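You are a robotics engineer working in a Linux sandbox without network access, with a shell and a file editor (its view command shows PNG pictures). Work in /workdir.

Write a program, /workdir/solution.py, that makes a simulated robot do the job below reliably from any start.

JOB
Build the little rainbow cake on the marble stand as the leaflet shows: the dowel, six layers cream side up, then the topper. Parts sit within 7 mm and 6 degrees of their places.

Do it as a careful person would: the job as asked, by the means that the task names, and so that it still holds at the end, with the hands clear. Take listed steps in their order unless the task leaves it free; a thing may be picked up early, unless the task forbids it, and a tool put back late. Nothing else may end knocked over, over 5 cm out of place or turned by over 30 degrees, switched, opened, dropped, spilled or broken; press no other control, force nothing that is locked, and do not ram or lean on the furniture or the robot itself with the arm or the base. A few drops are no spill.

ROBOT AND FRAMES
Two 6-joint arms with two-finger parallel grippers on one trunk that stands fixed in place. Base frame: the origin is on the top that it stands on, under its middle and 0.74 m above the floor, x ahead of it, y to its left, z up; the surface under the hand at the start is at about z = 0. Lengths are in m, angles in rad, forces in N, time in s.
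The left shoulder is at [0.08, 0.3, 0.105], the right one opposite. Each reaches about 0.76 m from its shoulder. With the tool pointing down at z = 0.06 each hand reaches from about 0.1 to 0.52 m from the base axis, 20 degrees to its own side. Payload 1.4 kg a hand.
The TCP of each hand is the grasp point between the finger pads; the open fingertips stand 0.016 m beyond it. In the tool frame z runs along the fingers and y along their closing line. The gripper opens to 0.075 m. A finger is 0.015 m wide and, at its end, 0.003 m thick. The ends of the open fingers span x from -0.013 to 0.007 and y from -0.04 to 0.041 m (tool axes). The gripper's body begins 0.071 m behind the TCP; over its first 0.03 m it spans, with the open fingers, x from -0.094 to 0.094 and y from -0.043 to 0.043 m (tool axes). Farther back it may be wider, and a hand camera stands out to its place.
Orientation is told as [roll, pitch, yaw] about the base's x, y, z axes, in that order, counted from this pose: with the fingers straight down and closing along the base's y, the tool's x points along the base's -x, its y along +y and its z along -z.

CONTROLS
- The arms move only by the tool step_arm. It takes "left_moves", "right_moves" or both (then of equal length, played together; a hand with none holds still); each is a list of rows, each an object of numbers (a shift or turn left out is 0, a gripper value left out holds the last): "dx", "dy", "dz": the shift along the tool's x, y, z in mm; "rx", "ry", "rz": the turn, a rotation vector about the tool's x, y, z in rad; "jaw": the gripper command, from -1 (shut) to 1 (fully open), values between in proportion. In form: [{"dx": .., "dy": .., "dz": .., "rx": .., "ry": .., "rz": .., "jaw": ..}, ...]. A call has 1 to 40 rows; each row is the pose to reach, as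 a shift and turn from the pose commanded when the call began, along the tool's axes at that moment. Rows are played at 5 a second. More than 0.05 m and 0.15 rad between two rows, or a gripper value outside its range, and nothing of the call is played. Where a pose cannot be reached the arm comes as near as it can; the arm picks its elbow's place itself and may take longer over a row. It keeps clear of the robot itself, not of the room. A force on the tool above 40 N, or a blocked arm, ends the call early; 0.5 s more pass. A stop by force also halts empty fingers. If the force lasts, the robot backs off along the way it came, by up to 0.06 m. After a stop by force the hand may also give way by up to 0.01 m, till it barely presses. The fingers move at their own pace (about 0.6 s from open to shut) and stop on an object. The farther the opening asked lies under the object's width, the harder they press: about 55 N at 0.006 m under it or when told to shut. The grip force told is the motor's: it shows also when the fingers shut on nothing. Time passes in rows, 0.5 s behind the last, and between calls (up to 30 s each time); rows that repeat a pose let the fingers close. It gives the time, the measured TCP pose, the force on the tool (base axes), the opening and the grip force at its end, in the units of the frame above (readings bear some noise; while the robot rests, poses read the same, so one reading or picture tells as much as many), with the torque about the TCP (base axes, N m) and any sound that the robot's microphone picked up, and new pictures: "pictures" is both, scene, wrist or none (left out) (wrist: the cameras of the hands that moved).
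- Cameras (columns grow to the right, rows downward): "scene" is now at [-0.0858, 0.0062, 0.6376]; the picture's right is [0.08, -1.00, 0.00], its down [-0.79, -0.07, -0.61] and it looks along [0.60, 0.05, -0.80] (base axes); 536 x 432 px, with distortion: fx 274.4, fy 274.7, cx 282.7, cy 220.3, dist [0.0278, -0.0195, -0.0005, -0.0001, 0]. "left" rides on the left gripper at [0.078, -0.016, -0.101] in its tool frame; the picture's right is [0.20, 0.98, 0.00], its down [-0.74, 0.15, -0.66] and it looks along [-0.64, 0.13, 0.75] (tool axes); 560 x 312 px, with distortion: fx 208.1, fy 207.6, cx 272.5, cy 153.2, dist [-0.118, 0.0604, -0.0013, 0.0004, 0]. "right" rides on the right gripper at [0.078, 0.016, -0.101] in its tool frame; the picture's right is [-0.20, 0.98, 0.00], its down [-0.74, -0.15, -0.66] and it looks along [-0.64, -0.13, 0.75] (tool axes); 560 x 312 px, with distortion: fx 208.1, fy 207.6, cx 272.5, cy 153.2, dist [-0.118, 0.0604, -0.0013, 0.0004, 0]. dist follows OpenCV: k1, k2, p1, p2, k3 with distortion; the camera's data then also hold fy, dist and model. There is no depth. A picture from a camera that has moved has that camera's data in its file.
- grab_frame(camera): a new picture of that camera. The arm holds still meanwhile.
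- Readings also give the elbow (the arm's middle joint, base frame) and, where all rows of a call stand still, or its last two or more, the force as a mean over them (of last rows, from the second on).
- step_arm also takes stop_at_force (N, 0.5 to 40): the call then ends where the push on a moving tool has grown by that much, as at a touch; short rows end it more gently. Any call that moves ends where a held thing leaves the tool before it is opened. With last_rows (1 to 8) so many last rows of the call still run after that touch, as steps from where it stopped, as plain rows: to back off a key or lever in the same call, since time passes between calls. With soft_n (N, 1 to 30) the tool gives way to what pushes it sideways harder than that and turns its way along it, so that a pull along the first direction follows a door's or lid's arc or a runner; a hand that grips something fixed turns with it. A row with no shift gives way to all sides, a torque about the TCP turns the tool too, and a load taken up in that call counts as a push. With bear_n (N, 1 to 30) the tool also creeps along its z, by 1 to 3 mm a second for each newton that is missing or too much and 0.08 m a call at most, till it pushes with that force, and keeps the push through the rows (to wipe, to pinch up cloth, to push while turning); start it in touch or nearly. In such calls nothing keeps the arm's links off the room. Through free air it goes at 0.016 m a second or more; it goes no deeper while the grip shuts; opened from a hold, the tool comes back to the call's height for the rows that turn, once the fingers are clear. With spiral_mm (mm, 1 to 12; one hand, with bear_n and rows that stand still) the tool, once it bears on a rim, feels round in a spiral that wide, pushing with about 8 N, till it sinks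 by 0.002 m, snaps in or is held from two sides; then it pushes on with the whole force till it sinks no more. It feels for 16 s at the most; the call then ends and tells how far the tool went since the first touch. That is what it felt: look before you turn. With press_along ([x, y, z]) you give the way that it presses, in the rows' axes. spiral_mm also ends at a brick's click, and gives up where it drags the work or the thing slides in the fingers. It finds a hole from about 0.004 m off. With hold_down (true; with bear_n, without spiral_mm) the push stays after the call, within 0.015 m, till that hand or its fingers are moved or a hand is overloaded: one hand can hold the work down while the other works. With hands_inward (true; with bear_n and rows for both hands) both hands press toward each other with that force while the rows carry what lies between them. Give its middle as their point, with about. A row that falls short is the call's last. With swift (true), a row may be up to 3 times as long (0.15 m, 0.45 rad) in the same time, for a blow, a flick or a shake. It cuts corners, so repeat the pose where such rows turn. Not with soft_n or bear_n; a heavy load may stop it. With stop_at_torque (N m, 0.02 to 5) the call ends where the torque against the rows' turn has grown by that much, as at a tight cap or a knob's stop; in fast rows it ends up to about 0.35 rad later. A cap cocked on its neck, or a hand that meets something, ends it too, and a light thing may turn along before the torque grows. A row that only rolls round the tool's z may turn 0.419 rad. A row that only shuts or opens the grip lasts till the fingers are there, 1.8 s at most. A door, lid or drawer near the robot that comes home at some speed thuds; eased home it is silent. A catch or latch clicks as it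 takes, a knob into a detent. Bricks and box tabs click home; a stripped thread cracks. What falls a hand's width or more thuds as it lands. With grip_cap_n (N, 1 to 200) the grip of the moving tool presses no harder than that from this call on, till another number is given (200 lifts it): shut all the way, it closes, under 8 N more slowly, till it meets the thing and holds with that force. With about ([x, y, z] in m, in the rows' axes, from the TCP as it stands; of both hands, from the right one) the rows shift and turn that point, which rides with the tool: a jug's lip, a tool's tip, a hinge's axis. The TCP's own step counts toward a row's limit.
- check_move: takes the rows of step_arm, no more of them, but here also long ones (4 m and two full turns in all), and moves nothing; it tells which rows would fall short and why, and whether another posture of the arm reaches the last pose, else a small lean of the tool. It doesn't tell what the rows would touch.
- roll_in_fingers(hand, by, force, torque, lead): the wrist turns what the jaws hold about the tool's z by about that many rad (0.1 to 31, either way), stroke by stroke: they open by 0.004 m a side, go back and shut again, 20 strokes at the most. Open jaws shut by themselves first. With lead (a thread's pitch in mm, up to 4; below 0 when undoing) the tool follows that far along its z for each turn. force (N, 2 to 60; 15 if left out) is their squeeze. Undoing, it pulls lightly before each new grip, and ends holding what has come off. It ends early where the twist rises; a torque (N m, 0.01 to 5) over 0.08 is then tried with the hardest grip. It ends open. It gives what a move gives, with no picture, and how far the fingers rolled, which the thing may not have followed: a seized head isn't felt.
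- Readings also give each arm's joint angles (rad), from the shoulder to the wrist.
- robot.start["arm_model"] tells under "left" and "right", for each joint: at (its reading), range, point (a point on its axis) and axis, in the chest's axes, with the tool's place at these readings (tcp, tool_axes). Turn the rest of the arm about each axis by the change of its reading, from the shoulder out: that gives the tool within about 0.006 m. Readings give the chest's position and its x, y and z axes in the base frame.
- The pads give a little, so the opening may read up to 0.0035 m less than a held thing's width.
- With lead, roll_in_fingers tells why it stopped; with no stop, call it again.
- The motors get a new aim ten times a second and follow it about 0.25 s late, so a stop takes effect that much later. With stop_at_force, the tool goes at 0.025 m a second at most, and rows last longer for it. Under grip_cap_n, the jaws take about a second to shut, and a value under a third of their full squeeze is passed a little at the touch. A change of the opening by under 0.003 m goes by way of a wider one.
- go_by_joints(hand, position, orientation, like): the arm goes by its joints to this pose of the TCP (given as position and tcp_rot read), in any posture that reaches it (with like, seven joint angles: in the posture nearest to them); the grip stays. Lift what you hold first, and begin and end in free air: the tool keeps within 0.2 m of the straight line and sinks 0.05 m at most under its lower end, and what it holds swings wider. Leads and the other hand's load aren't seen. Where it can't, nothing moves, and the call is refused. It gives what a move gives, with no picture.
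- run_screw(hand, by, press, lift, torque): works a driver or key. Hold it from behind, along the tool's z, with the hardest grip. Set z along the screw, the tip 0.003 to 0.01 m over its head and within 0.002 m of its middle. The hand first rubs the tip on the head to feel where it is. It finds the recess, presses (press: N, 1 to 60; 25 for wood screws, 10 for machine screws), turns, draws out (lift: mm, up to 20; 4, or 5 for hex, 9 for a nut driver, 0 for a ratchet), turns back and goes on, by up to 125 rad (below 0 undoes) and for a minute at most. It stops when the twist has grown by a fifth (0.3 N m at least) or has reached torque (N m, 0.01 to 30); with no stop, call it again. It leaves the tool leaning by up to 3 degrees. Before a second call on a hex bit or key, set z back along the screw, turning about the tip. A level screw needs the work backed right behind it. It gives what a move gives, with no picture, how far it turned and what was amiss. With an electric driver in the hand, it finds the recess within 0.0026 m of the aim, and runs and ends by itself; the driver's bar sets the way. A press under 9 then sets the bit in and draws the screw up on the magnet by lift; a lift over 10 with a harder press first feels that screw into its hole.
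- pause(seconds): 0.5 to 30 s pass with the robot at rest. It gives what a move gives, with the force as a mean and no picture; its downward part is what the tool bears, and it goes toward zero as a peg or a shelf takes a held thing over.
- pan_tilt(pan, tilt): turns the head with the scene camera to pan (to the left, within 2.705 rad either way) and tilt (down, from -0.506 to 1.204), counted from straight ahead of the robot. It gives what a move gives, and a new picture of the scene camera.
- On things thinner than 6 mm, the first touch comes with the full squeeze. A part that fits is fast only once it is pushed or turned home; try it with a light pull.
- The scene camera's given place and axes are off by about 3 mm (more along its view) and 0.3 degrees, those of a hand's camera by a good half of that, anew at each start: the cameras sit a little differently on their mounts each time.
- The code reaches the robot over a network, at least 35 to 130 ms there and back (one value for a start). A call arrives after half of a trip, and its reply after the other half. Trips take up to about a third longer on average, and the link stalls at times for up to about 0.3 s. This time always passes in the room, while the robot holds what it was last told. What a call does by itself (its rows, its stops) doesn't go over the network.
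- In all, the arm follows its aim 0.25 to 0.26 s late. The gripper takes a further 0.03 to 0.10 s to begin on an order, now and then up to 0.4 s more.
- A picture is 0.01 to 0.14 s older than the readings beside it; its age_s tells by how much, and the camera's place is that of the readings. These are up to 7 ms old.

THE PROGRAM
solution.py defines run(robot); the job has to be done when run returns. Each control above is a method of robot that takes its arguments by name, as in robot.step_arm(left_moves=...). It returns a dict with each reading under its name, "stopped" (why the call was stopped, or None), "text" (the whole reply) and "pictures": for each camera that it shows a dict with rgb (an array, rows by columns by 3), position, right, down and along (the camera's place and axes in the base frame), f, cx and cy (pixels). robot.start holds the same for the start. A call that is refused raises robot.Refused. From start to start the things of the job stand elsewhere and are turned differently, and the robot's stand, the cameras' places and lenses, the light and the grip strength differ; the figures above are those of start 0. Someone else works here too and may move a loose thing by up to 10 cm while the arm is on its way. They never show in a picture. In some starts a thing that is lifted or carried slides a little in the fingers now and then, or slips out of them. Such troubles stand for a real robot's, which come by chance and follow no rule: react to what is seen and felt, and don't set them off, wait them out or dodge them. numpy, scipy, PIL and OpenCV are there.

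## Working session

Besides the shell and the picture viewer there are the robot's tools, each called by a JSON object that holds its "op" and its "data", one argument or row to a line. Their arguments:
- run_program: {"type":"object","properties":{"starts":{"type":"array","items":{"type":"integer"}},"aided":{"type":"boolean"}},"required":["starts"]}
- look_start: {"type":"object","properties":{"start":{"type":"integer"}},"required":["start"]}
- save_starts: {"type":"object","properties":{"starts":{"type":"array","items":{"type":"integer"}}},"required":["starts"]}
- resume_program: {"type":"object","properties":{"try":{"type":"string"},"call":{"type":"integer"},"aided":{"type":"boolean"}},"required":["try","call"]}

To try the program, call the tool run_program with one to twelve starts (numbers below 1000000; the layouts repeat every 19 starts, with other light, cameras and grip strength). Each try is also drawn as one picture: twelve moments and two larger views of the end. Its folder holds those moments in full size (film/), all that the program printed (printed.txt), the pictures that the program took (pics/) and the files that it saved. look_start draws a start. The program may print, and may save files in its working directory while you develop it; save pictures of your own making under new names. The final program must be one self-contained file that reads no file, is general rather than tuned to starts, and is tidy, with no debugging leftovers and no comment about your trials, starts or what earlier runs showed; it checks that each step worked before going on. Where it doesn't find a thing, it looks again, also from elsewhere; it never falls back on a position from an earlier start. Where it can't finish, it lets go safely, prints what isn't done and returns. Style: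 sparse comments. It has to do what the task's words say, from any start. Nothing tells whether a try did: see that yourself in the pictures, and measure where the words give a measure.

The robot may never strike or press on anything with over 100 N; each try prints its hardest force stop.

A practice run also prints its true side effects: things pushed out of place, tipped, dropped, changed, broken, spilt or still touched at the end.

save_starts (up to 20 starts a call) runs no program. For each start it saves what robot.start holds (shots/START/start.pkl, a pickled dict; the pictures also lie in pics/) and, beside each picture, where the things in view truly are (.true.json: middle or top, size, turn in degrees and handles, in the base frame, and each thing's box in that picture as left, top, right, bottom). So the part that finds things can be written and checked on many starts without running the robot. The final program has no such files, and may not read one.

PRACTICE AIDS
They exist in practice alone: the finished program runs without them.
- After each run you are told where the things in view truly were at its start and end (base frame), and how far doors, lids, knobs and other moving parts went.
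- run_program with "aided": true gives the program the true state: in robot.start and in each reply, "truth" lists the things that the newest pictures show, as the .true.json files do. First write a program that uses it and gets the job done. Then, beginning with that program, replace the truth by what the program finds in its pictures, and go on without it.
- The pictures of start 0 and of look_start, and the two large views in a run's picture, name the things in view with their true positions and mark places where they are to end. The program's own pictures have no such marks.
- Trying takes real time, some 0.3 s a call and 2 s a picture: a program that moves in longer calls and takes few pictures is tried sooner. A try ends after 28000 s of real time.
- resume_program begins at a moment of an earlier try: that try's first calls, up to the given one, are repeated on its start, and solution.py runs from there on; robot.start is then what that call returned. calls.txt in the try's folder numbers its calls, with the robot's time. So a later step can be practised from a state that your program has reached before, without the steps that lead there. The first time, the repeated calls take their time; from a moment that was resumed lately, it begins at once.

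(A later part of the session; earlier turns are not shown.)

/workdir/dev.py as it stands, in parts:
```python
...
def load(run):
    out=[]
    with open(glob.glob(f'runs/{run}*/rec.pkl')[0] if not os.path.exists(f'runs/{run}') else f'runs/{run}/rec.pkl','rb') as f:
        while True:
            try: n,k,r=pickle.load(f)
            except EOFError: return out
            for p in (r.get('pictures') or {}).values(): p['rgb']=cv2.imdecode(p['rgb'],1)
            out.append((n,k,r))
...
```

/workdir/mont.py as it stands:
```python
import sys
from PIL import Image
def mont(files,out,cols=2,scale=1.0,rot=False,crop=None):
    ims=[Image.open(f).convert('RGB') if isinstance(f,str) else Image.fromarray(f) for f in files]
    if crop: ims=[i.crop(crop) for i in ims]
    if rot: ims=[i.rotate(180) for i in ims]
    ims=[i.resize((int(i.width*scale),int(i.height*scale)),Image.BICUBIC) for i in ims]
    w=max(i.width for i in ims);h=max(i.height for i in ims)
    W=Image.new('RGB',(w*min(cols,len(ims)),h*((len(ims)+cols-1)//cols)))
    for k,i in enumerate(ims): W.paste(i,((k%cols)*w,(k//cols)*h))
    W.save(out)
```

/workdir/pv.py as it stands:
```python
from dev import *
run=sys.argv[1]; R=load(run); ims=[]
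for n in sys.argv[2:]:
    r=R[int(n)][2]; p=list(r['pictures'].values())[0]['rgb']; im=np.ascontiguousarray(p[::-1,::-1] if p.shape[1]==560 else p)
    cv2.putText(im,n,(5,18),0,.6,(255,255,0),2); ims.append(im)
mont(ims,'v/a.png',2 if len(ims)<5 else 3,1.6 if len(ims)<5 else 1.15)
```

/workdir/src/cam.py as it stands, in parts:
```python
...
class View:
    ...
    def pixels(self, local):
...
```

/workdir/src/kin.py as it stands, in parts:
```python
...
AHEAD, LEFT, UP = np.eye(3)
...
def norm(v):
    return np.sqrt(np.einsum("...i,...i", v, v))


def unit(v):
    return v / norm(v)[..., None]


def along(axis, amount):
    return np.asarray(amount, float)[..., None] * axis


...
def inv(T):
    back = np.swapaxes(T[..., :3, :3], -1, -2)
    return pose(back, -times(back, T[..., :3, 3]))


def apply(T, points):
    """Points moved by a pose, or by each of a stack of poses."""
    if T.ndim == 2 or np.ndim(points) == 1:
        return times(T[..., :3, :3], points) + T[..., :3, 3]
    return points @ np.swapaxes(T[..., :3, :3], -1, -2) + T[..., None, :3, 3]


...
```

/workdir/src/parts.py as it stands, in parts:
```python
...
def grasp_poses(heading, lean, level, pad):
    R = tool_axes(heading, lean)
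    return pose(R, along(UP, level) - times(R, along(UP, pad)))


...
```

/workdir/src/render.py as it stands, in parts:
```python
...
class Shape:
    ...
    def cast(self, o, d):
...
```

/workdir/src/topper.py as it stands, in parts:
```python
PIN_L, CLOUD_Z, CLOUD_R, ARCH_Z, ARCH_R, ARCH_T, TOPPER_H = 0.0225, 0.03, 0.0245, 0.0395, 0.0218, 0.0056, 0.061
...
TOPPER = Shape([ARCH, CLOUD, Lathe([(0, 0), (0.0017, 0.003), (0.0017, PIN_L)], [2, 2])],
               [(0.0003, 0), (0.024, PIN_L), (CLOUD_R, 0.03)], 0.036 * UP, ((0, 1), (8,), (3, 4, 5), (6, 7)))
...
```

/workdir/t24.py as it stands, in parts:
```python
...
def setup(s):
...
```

View /workdir/v/a.png

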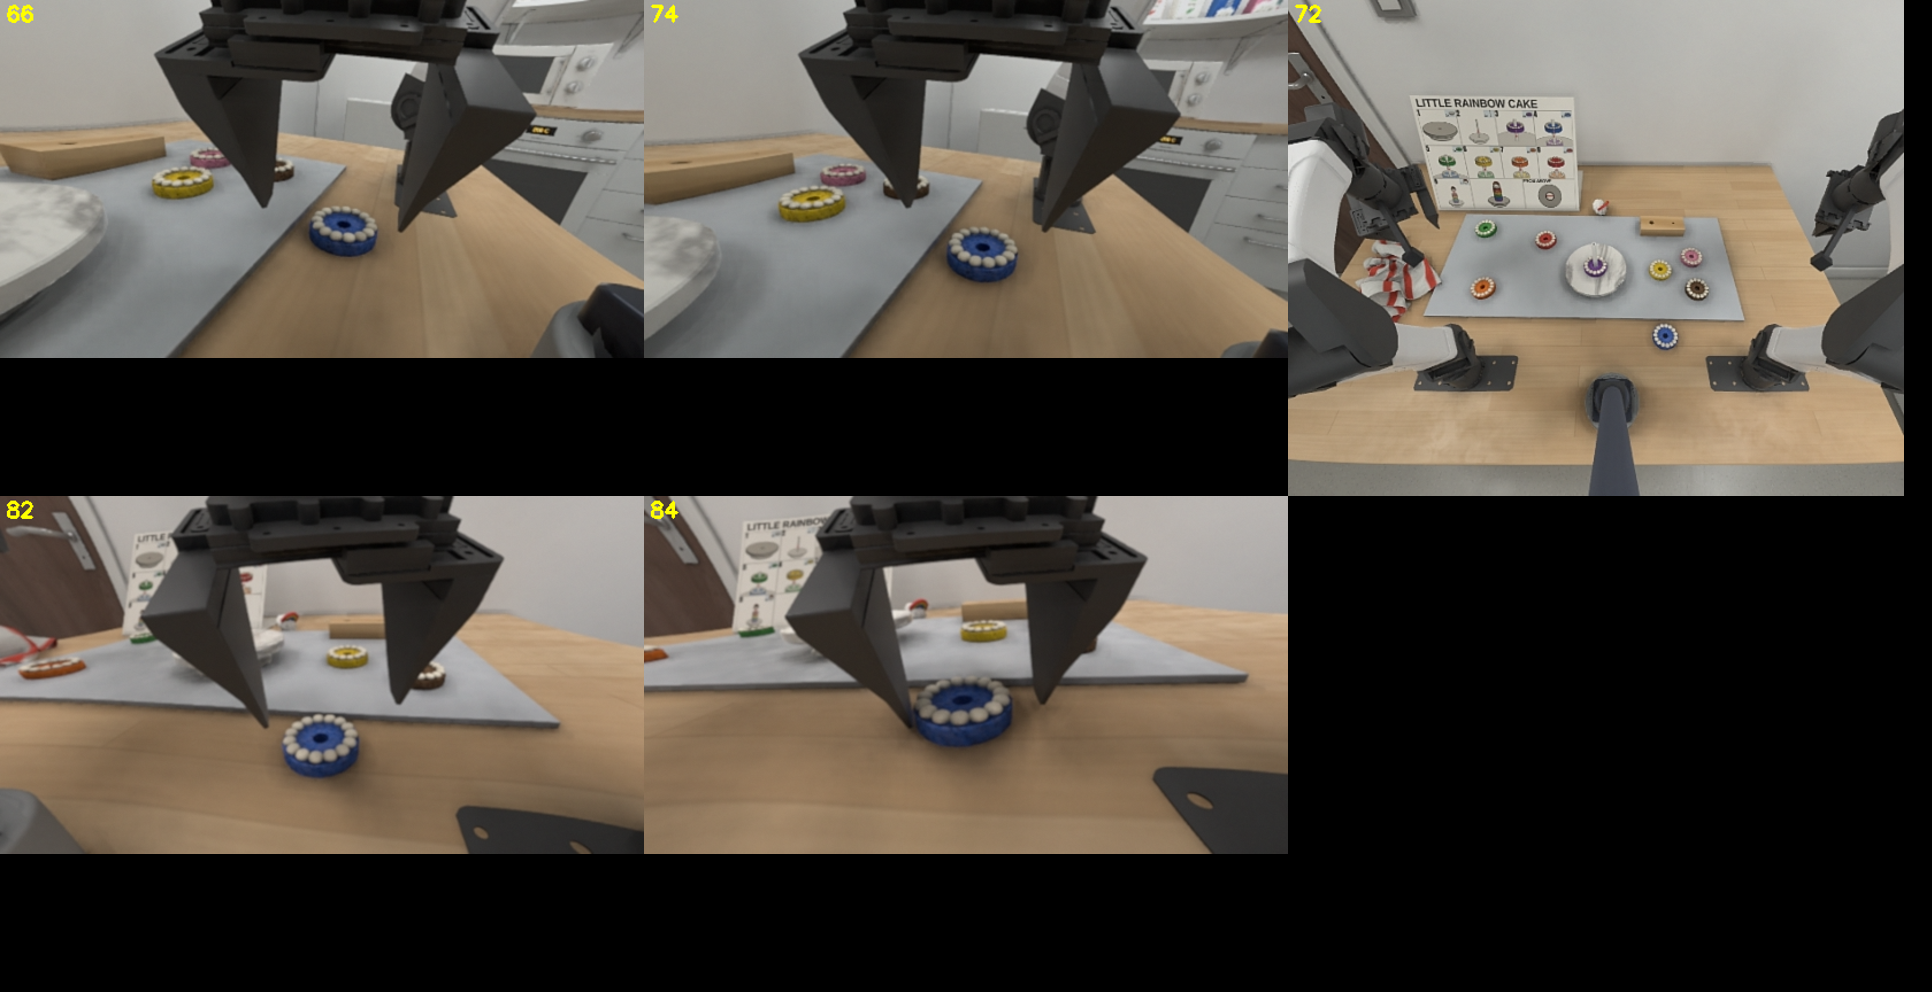

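```bash
cd /workdir && for r in 38 22; do echo == $r; grep -E "choose|sunk to|TROUBLE" runs/023_start$r/log.txt | awk '/choose/{a=$5} /sunk|TROUBLE/{print a, $0}' | cut -c1-90; done; python3 - <<'E'
from dev import *
R=load('023_start38')
for n in (64,65,67,68,69,70,71,72,73,75,76,77):
    name,k,r=R[n]; print(n,name,list(k)[:2],r.get('right_position'))
print(R[67][2]['text'][:600])
E
```

```text
== 38
right [31 71s] sunk to 11.6 lag [-0.6, 16.8, -8.6, 8.9, -2.3, 1.4]
left [57 117s] sunk to 11.0 lag [1.1, 14.0, -8.4, -1.1, 3.4, 1.2]
left [68 139s] TROUBLE blue stopped in row 12 (left hand): the force on the tool passed it
left [76 165s] TROUBLE blue stopped in row 11 (left hand): the force on the tool passed it
right [107 235s] sunk to 8.4 lag [3.3, 29.3, -38.2, 15.9, -6.8, 13.9]
left [132 288s] sunk to 12.9 lag [-1.0, 19.2, -9.3, 2.2, 0.1, 0.8]
right [164 353s] sunk to 6.9 lag [4.5, 30.9, -34.9, 12.6, -7.7, 11.2]
left [191 407s] sunk to 12.4 lag [0.5, 18.1, -8.3, 1.1, 3.4, -0.2]
left [210 444s] sunk to 13.0 lag [-2.0, 18.7, -13.5, 3.5, 0.9, 0.1]
left [242 515s] sunk to 14.3 lag [-0.6, 10.9, -7.7, 1.0, 1.9, -1.3]
== 22
right [29 66s] sunk to 8.7 lag [0.5, 19.4, -7.1, 11.2, -0.7, 2.5]
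left [53 108s] sunk to 12.4 lag [-3.3, 10.3, 2.6, -5.4, -4.6, 1.2]
left [77 158s] sunk to 12.4 lag [-2.3, 11.4, 0.6, -7.4, -6.0, -0.2]
left [100 204s] sunk to 11.9 lag [-2.7, 14.4, -1.1, -4.0, -6.2, -0.7]
right [125 255s] sunk to 12.9 lag [-0.6, 11.9, -1.7, -3.4, -0.5, 0.5]
left [135 270s] TROUBLE orange stopped in row 11 (left hand): the force on the tool passed
left [152 316s] sunk to 12.4 lag [-3.2, 11.5, -0.2, -4.0, -4.9, -1.3]
right [159 327s] TROUBLE red there is no clear way ('TRUE', [206, 268, 17], 0, 89.0)
right [177 384s] sunk to 13.4 lag [1.1, 6.8, -3.5, 4.2, 0.5, 3.9]
right [203 433s] sunk to 15.4 lag [1.2, 3.0, -3.1, 3.9, 0.5, 2.7]
right [209 442s] sunk to 14.9 lag [2.2, 4.8, -7.2, 9.0, 3.5, 4.9]
right [215 451s] sunk to 15.3 lag [4.1, 4.8, -5.8, 7.7, 3.9, 4.4]
64 step_arm ['right_moves'] [0.2886, -0.4141, 0.1868]
65 step_arm ['left_moves'] [0.2884, -0.4142, 0.1869]
67 step_arm ['left_moves'] [0.2885, -0.4142, 0.1869]
68 go_by_joints ['hand', 'position'] [0.2885, -0.4142, 0.1869]
69 step_arm ['left_moves'] [0.2885, -0.4142, 0.1869]
70 step_arm ['left_moves'] [0.2885, -0.4142, 0.1869]
71 step_arm ['left_moves'] [0.2885, -0.4142, 0.1869]
72 pan_tilt ['pan', 'tilt'] [0.2885, -0.4142, 0.1869]
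73 step_arm ['left_moves'] [0.2885, -0.4142, 0.1869]
75 step_arm ['left_moves'] [0.2885, -0.4143, 0.1869]
76 go_by_joints ['hand', 'position'] [0.2885, -0.4142, 0.1869]
77 step_arm ['left_moves'] [0.2885, -0.4142, 0.1869]
t: 137.8
left_position: [0.1167, -0.1171, 0.0473]
left_tcp_rot: [-0.077, -0.724, -1.485]
left_ft_force: [0.5, -3.2, 0.8]
left_wrist_torque: [0.1, -0.03, 0.04]
left_opening: 0.075
left_finger_force: 0.0
left_joint angles: [1.388, 0.185, 0.0, 2.068, 0.171, 1.429, -0.073]
left_elbow: [0.0702, 0.2331, 0.3647]
right_position: [0.2885, -0.4142, 0.1869]
right_tcp_rot: [-0.005, -0.499, -0.445]
right_ft_force: [-0.1, -0.1, 0.3]
right_wrist_torque: [-0.03, -0.01, 0.02]
right_opening: 0.0032
right_finger_force: 0.0
right_joint angles: [-0.463, -0.326, 0.0, 1.881, 1.087, 1.567, -0.016]
right_elbow: [0.002
```

```bash
cd /workdir && sed -n '/^\[187 /,/^\[197 /p' runs/023_start20/log.txt | cut -c1-200; python3 pv.py 023_start20 184 191 192; grep -n "def find_mouth" -A32 src/find.py; grep -n "def track_layer" -B22 -A16 src/find.py
```

```text
[187 369s] stock ([345.0, 67.5, 4.0], np.float32(0.59)) (array([0.525, 0.31 , 0.002]), np.float32(1.7538459)) ([345.0, 70.0, 42.0], np.float32(0.72))
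[187 369s] seat cost 0.2 layover inf
[187 369s] viewpoint left 370 [-0.2, 0.19, 0.3, 0.5, 0.18] room 40.4 cos -0.29
[190 378s]       topper 107 [0.0, -0.0, 0.0] 0.78
[190 378s]    pin 15.5 0.02 1.0 14.5
[190 378s]    right held [344.3, 60.7, 167.4] [-1.3, 43.6, 999.0] 0.78 mouth [347.0, 69.8, 139.3] [0.0, 0.0, 1000.0] 0.8
[191 378s]       topper 208 [-0.0, -0.0, 0.0] 0.94
[191 378s]    pin 25.6 -0.01 -1.0 19.0
[191 378s]    left held [344.8, 67.7, 167.9] [7.5, 51.9, 998.6] 0.94 mouth [349.6, 70.8, 136.6] [0.0, 0.0, 1000.0] 0.85
[191 378s]    resid -2.5
[191 378s] offset [-1.4, -7.1, 29.5] miss [1.6, -3.9] axis [12.4, 39.9] mouth [345.7, 67.8, 141.0] ('TRUE', [341, 65, 197], 3, -118.0) ('TRUE', [342, 71, 78], 1, -62.0)
[193 384s]       topper 82 [0.0, -0.0, 0.0] 0.83
[193 384s]    pin 12.9 0.01 0.5 14.0
[193 384s]    right held [345.3, 66.4, 145.8] [-3.0, 7.2, 1000.0] 0.83 mouth [349.0, 70.5, 137.9] [0.0, 0.0, 1000.0] 0.82
[194 384s]       topper 235 [-0.0, -0.0, 0.0] 0.92
[194 384s]    pin 22.9 0.02 3.0 20.5
[194 384s]    left held [344.6, 71.9, 142.3] [24.1, 29.9, 999.3] 0.92 mouth [349.4, 70.9, 136.6] [0.0, 0.0, 1000.0] 0.83
[194 384s]    resid 1.9
[194 384s] offset [-2.3, -1.9, 4.4] miss [-2.1, -1.7] axis [9.1, 20.6] mouth [347.6, 68.4, 139.2] ('TRUE', [340, 70, 176], 0, -118.0) ('TRUE', [342, 71, 78], 1, -62.0)
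[196 390s]       topper 104 [0.0, -0.0, 0.0] 0.83
[196 390s]    pin 14.5 0.03 -2.0 12.0
[196 390s]    right held [346.8, 64.4, 151.6] [-23.0, 20.0, 999.5] 0.83 mouth [348.2, 71.0, 138.0] [0.0, 0.0, 1000.0] 0.82
[197 390s]       topper 238 [-0.0, -0.0, 0.0] 0.94
319:def find_mouth(view, count, near, reach, hidden=False):
320-    """What takes the next part once so many are in place: the stand's hole or the dowel's upper end."""
321-    if count == 0:
322-        return find_socket(view, near, reach, hidden)
323-    bare, down = POLE - (count - 1) * LAYER_H, pose(p=-DOWEL_L * UP)
324-    if count == 1:
325-        top = find_bare_top(view, near, reach, hidden)
326-    else:
327-        spike = bare + LAYER_H
328-        below = track_layer(view, ORDER[count - 2], pose(p=near - spike * UP), reach, (0.006, 0.006), 0, hidden, spike)
329-        top = below and Fit(below.T @ pose(p=spike * UP), below.match)
330-    if top and count > len(ORDER):
331-        return Fit(pose(p=fit_top(view, BORE, top.p, [0.001, 0.001, 0.0003], hidden)), top.match)
332-    return top and Fit(trace_dowel(view, top.T @ down, DOWEL_L - bare, 0.003, 0.03, hidden).T @ inv(down), top.match)
260-    points = (T[:3, 3] + near + shifts)[:, None] + along(np.cross(near, UP), np.linspace(-0.55, 0.55, 5))
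261-    edge = norm(ndimage.gaussian_filter1d(np.log(sample(view, points) + 10).mean(1), 2, 0, 1))
262-    ends = np.flatnonzero((edge == ndimage.maximum_filter1d(edge, 7)) & (edge > max(0.014, 3 * np.percentile(edge, 25))))
263-    ends = ends[ends <= ends[:1].sum() + 17]
264-    return shifted(T, shifts[ends[edge[ends] > 0.4 * edge[ends].max()][0]]) if len(ends) else T
265-
266-
267-def laid_level(view, T, z):
268-    """Move both ends of the dowel along their lines of sight to that height."""
269-    foot, top = view.at_height(view.project(apply(T, along(UP, [0, DOWEL_L]))), z)
270-    R = tipped(angle_about(UP, AHEAD, top - foot), np.pi / 2, 0)
271-    return pose(R, (foot + top - DOWEL_L * R[:, 2]) / 2)
272-
273-
274-def bore_darkness(view, T):
275-    """How much darker than its rim the middle of the dowel's upper end is."""
276-    steps = np.linspace(-0.002, 0.002, 9)
277-    places = grid(steps, steps, DOWEL_L + np.arange(-0.025, 0.025, 0.001)).T
278-    rim, hole = (np.log(sample(view, apply(T, places[:, None] + ring(r, 0, 12))).mean(-1) + 10) for r in (0.0039, 0.0007))
279-    return (np.sort(rim)[:, :4].mean(-1) - hole.mean(-1)).max()
280-
281-
282:def track_layer(view, name, T, reach, loose, roll=0.0, hidden=False, spike=0.0):
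283-    hues = sponge_hues(name)
284-    guess = guess_near(view, layer_shape(CREAM_BAND, spike), hues, T, reach, roll, hidden)
285-    for rough in (False, True) * bool(guess.match > 30):
286-        found = fit_layer(view, guess.T, loose, hidden, spike, rough)
287-        if found.match > 0.6 and hues(found.colours.get(0, CREAM_CAST))[1]:
288-            return found
289-        log('      reject', name, round(guess.match), round(found.match, 2), found.colours.get(0))
290-
291-
292-def find_socket(view, near, reach, hidden):
293-    """A dark spot that has the stand's edge round it."""
294-    ray, steps = unit(near - view.T[:3, 3]), np.arange(-reach, reach, 0.0005)
295-    places = near + along(across(ray), steps) + along(np.cross(across(ray), ray), steps)[:, None]
296-    rim, hole = (np.log(sample(view, places[:, :, None] + ring(k * HOLE_R, 0, 12)) + 10) for k in (1.45, 0.4))
297-    dark = np.sort(rim.min(-1))[..., :8].mean(-1) - hole.max(-1).mean(-1) - sample(view, places, view.robot * 1.0)
298-    peaks = (dark == ndimage.maximum_filter(dark, 9)) & (dark > 0.1)Traceback (most recent call last):
  File "/workdir/pv.py", line 4, in <module>
    r=R[int(n)][2]; p=list(r['pictures'].values())[0]['rgb']; im=np.ascontiguousarray(p[::-1,::-1] if p.shape[1]==560 else p)
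                      ~~~~~~~~~~~~~~~~~~~~~~~~~~~~^^^
IndexError: list index out of range
```

View /workdir/v/a.png

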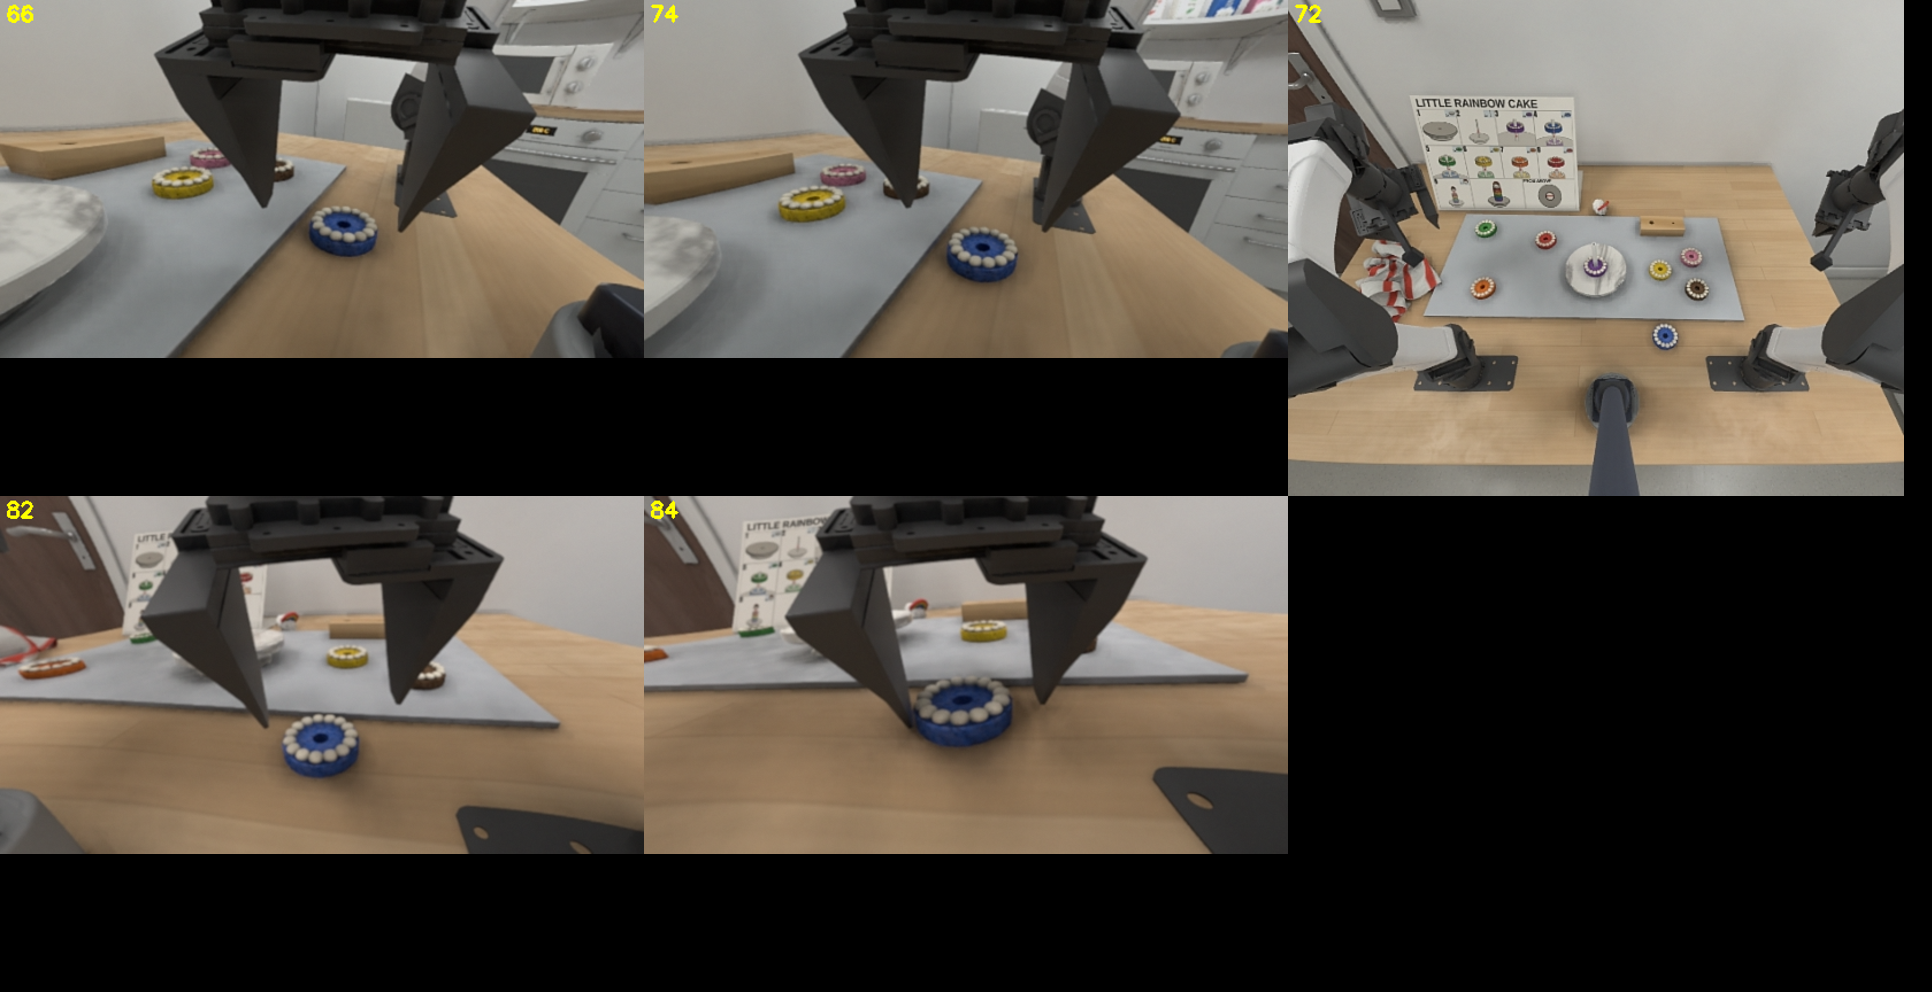

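```bash
cd /workdir && sed -i 's/1.6 if len(ims)<5 else 1.15/1.3 if len(ims)<5 else 0.95/' pv.py && python3 pv.py 023_start20 184 190; grep -n "def fit_layer" -A16 src/find.py; grep -n "^def fit" -A62 src/render.py | head -120
```

```text
89:def fit_layer(view, T, loose, hidden=False, spike=0.0, rough=True):
90-    radius = LAYER_R * view.f[0] / norm(T[:3, 3] - view.T[:3, 3]) * rough
91-    found = fit(view, layer_shape(CREAM_BAND, spike), T, (3, 2) if radius > 30 else (2, 1) if radius > 18 else (1,), loose, hidden)
92-    if found.match > 0.4:
93-        beads = sample(view, apply(found.T, ring(0.0215, 0.015, 120))).min(-1)
94-        spin = turn(UP, -np.angle(np.fft.rfft(beads)[BEADS]) / BEADS)
95-        found = fit(view, layer_shape(CREAM, spike), found.T @ pose(spin), (1,), loose, hidden)
96-    found.name = colour_name(found.colours)
97-    return found
98-
99-
100-def find_layers(view, room, loose=(0.03, 0.2)):
101-    """The layers that lie cream side up, by name."""
102-    layers = {}
103-    for p in layer_spots(view):
104-        found = fit_layer(view, pose(p=room.landing(view, p, SPONGE_H) - SPONGE_H * UP), loose)
105-        if found.name and found.match > max(0.75, layers[found.name].match if found.name in layers else 0):
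166:def fit(view, shape, T, strides, loose, hidden=False, locked=(0, 0, 0)):
167-    """Move a shape till its drawing matches the picture; loose says how far it may shift and turn, but not about locked."""
168-    first, result = T, Fit(T)
169-    prior = np.diag(np.r_[np.ones(3) / loose[0], np.ones(3) / loose[1]] ** 2)
170-    prior[3:, 3:] += 1e6 * np.outer(locked, locked)
171-    for stride in strides:
172-        patch = Patch(view, shape, T, stride, hidden)
173-        for _ in range(7):
174-            terms = patch.usable and patch.compare(T)
175-            if not terms:
176-                break
177-            H, g, match, colours = terms
178-            gone = np.r_[T[:3, 3] - first[:3, 3], rotvec(T[:3, :3] @ first[:3, :3].T)]
179-            step = np.linalg.solve(H + prior, g - prior @ gone)
180-            after = apply(pose(rot(step[3:]) @ T[:3, :3], T[:3, 3] + step[:3]), shape.hull)
181-            moved = np.abs(view.project(after) - view.project(apply(T, shape.hull))).max() / stride
182-            step *= min(1.0, 3.0 / (moved + 1e-9))
183-            T = pose(rot(step[3:]) @ T[:3, :3], T[:3, 3] + step[:3])
184-            result = Fit(T, match, colours)
185-            if moved < (0.08 if stride == strides[-1] else 0.2):
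186-                break
187-    return result
188-
189-
190-def edge_tensor(image, faint):
191-    """Strength and doubled direction of the edges, the strength levelled off above faint."""
192-    gv, gu = np.gradient(image, axis=(0, 1))
193-    uu, vv, uv = (blur((a * b).sum(-1), 0.5) for a, b in ((gu, gu), (gv, gv), (gu, gv)))
194-    return np.stack([uu + vv, uu - vv, 2 * uv]) / (uu + vv + faint ** 2)
195-
196-
197-def seek(view, shape, T, reach, hidden=False, count=3):
198-    """Poses across the line of sight, best first, where the shape's edges lie on the picture's."""
199-    hull = apply(inv(view.T) @ T, shape.hull)
200-    middle, uv = hull.mean(0), view.pixels(hull)
201-    pad = int(1.2 * reach * view.f[0] / max(middle[2], 0.08)) + 1
202-    low = np.maximum(uv.min(0) - 4, -pad).astype(int)
203-    high = np.minimum(uv.max(0) + 5, [view.w + pad, view.h + pad]).astype(int)
204-    if min(high - low) < 9 or hull[:, 2].min() < 0.01:
205-        return []
206-    rays = view.rays(np.stack(np.meshgrid(*map(np.arange, low, high)), -1))
207-    C = inv(T) @ view.T
208-    _, normal, paint = shape.cast(C[:3, 3], rays.reshape(-1, 3) @ C[:3, :3].T)
209-    drawing = np.c_[0.3 * normal, paint[:, None] == np.unique(paint)].reshape(rays.shape[:2] + (-1,))
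210-    drawn = edge_tensor(blur(drawing.astype(np.float32), 0.9), 0.15)[1:]
211-    free = ~(view.robot | hidden)
212-    shown = np.vstack([edge_tensor(np.log(blur(view.rgb, 0.6) + 25), 0.04)[1:] * free, [free]]).astype(np.float32)
213-    shown = np.pad(shown, ((0, 0), (2 * pad,) * 2, (2 * pad,) * 2))[:, low[1] + pad:high[1] + 3 * pad, low[0] + pad:high[0] + 3 * pad]
214-    score = sum(cv2.matchTemplate(a, b, cv2.TM_CCORR) for a, b in zip(shown, [*drawn, -0.25 * (drawn ** 2).sum(0)]))
215-    peaks = np.argwhere(score == ndimage.maximum_filter(score, 7))
216-    peaks = peaks[np.argsort(-score[tuple(peaks.T)])[:count]]
217-    moved = view.rays(view.pixels(middle) + peaks[:, ::-1] - pad) * norm(middle) - middle
218-    return [Fit(shifted(T, view.T[:3, :3] @ d), match=score[tuple(peak)] / ((drawn ** 2).sum() + 1)) for d, peak in zip(moved, peaks)]
219-
220-
221-def guess_poses(view, shape, hues, middle, turns, reach, hidden):
222-    """Poses near a place, best first, whose outline and colours agree with the picture."""
223-    cell, half = 0.002, 19
224-    ray = middle - view.T[:3, 3]
225-    steps = np.arange(-half - reach // cell, half + reach // cell + 1) * cell
226-    plane = middle + along(across(ray), steps) + along(np.cross(unit(ray), across(ray)), steps)[:, None]
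227-    pixel = norm(ray) / view.f[0] / cell
228-    rgb = sample(view, plane, blur(view.rgb, max(0.5 / pixel, 0.3)))
```

View /workdir/v/a.png

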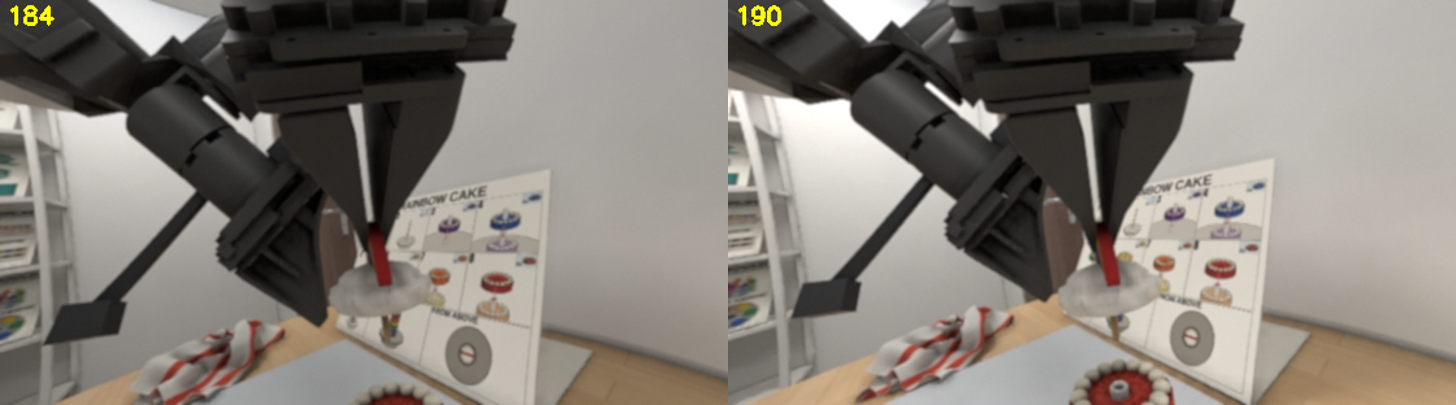

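```bash
cd /workdir && cat > t49.py <<'E'
from t24 import *
b,T,mouth=setup(1); arm=b.arms[1]
for level in (0.055,0.0275):
  for lean in np.radians(np.arange(27,76,6)):
    g=grasp_poses(np.array([0.]),np.array([lean]),np.array([level]),0.008)[0]
    C=g@arm.mount
    zs=np.arange(0,PIN_L,.001); P=along(UP,zs); d,n,k=TOPPER.cast(C[:3,3],unit(P-C[:3,3]))
    vis=(d>norm(P-C[:3,3])-.005).sum()
    print(level,round(lean,2),'pin',vis,'rows',[int(arm.lens.pixels(apply(inv(C),-h*UP))[1]) for h in (.009,.02,.028,.038,.048)])
for lean in (0.37,.47,.58,.68,.79):
    g=grasp_poses(np.array([0.]),np.array([lean]),np.array([.07]),0.002)[0]; C=g@arm.mount
    print('dowel',lean,[int(arm.lens.pixels(apply(inv(C),-h*UP))[1]) for h in (.009,.02,.028,.038,.048)])
E
python3 t49.py; cat src/topper.py | sed -n 45,90p
```

```text
0.055 0.47 pin 0 rows [62, 52, 45, 37, 29]
0.055 0.58 pin 4 rows [56, 45, 37, 27, 18]
0.055 0.68 pin 8 rows [50, 37, 28, 17, 7]
0.055 0.79 pin 11 rows [44, 30, 20, 8, -4]
0.055 0.89 pin 14 rows [39, 23, 12, -2, -16]
0.055 0.99 pin 17 rows [34, 17, 4, -12, -29]
0.055 1.1 pin 20 rows [30, 11, -3, -22, -42]
0.055 1.2 pin 23 rows [27, 6, -10, -32, -57]
0.055 1.31 pin 23 rows [25, 2, -16, -41, -72]
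0.0275 0.47 pin 7 rows [90, 78, 70, 61, 52]
0.0275 0.58 pin 11 rows [87, 74, 65, 54, 44]
0.0275 0.68 pin 14 rows [84, 70, 60, 48, 37]
0.0275 0.79 pin 17 rows [81, 66, 55, 42, 29]
0.0275 0.89 pin 20 rows [79, 63, 51, 37, 22]
0.0275 0.99 pin 23 rows [78, 61, 48, 32, 16]
0.0275 1.1 pin 23 rows [77, 59, 45, 28, 10]
0.0275 1.2 pin 23 rows [77, 58, 43, 24, 5]
0.0275 1.31 pin 23 rows [77, 57, 42, 22, 1]
dowel 0.37 [59, 50, 45, 38, 32]
dowel 0.47 [51, 41, 35, 27, 20]
dowel 0.58 [42, 31, 24, 14, 6]
dowel 0.68 [34, 22, 13, 3, -7]
dowel 0.79 [26, 12, 2, -10, -23]
    whole, a, b = (blur(x * free, 4) for x in edge_tensor(np.log(blur(view.rgb, 0.7) + 25), 0.08))
    plan = Plan(view, 0.03)
    roundness = sample(view, plan.points, whole - 0.8 * np.hypot(a, b) + blur(rainbow_hues(view.rgb)[1] * free, 4))
    lone = roundness - plan.at(roundness, ring(0.06, 0, 16)).mean(0)
    return [p for p, _ in plan.peaks(lone * (plan.points[..., 0] > 0.1), 0.03)[:8]]


def find_topper(view, room, hidden):
    spots = sorted(topper_spots(view, hidden), key=lambda p: -guess_topper(view, p, 0.024, hidden, RESTING[::5])[0].match)
    best = best_of([guess_topper(view, p, 0.024, hidden)[0] for p in spots[:4]], 90)
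    log('topper guess', best and (mm(best.p), round(best.match)))
    return best and room.rested(view, TOPPER, best)


def follow_pin(view, T):
    """Swing the topper about its cloud onto the brown line that runs out from under it, and end the pin there."""
    middle, side = apply(T, CLOUD_Z * UP), unit(np.cross(T[:3, 2], T[:3, 3] - view.T[:3, 3]))
    swings, lengths = np.arange(-0.3, 0.3, 0.01), np.arange(0.006, CLOUD_Z + 0.005, 0.0005)
    axes = unit(T[:3, 2] + along(side, swings))
    points = middle - axes[:, None] * lengths[:, None]
    brown = blur(np.log(view.rgb + 10) @ np.float32([0, 1, -1.6]), 0.6)
    own, left, right = (sample(view, points + k * 0.0032 * side, brown) for k in (0, 1, -1))
    eye = apply(inv(T), view.T[:3, 3])
    behind = np.isin(TOPPER.cast(eye, apply(inv(T), points).reshape(-1, 3) - eye)[2], (0, 1)).reshape(own.shape)
    free = ~behind & (sample(view, points, view.robot * 1.0) < 0.5)
    scores = np.cumsum((np.tanh(3 * np.maximum(own - np.maximum(left, right), 0)) - 0.3) * free, 1)
    scores -= 30 * swings[:, None] ** 2 + ((lengths - CLOUD_Z) / 0.004) ** 2
    i, j = np.unravel_index(scores.argmax(), scores.shape)
    log('   pin', round(scores[i, j], 1), round(swings[i], 2), mm(lengths[j] - CLOUD_Z), free[i, :j].sum() / 2)
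    return pose(swing(T[:3, 2], axes[i]) @ T[:3, :3], points[i, j]) if scores[i, j] > 4 else None


def track_topper(view, T, reach):
    """One picture doesn't tell how the topper leans toward the camera: that is left as it is."""
    side = unit(np.cross(T[:3, 2], T[:3, 3] - view.T[:3, 3]))
    guess = guess_near(view, TOPPER, rainbow_hues, T, reach, 0.75)
    found = fit(view, TOPPER, guess.T, (1,), (0.003, 0.06), locked=side)
    log('      topper', round(guess.match), mm(guess.axis - T[:3, 2]), round(found.match, 2))
    if found.match < (0.45 if guess.match > 40 else 0.82):
        return None
    pinned, spine = follow_pin(view, found.T), along(UP, [CLOUD_Z, TOPPER_H])
    unmoved = norm(view.project(apply(found.T, spine)) - view.project(apply(T, spine))).max() < 4
    return Fit(pinned if pinned is not None else T if unmoved else found.T, found.match)
```

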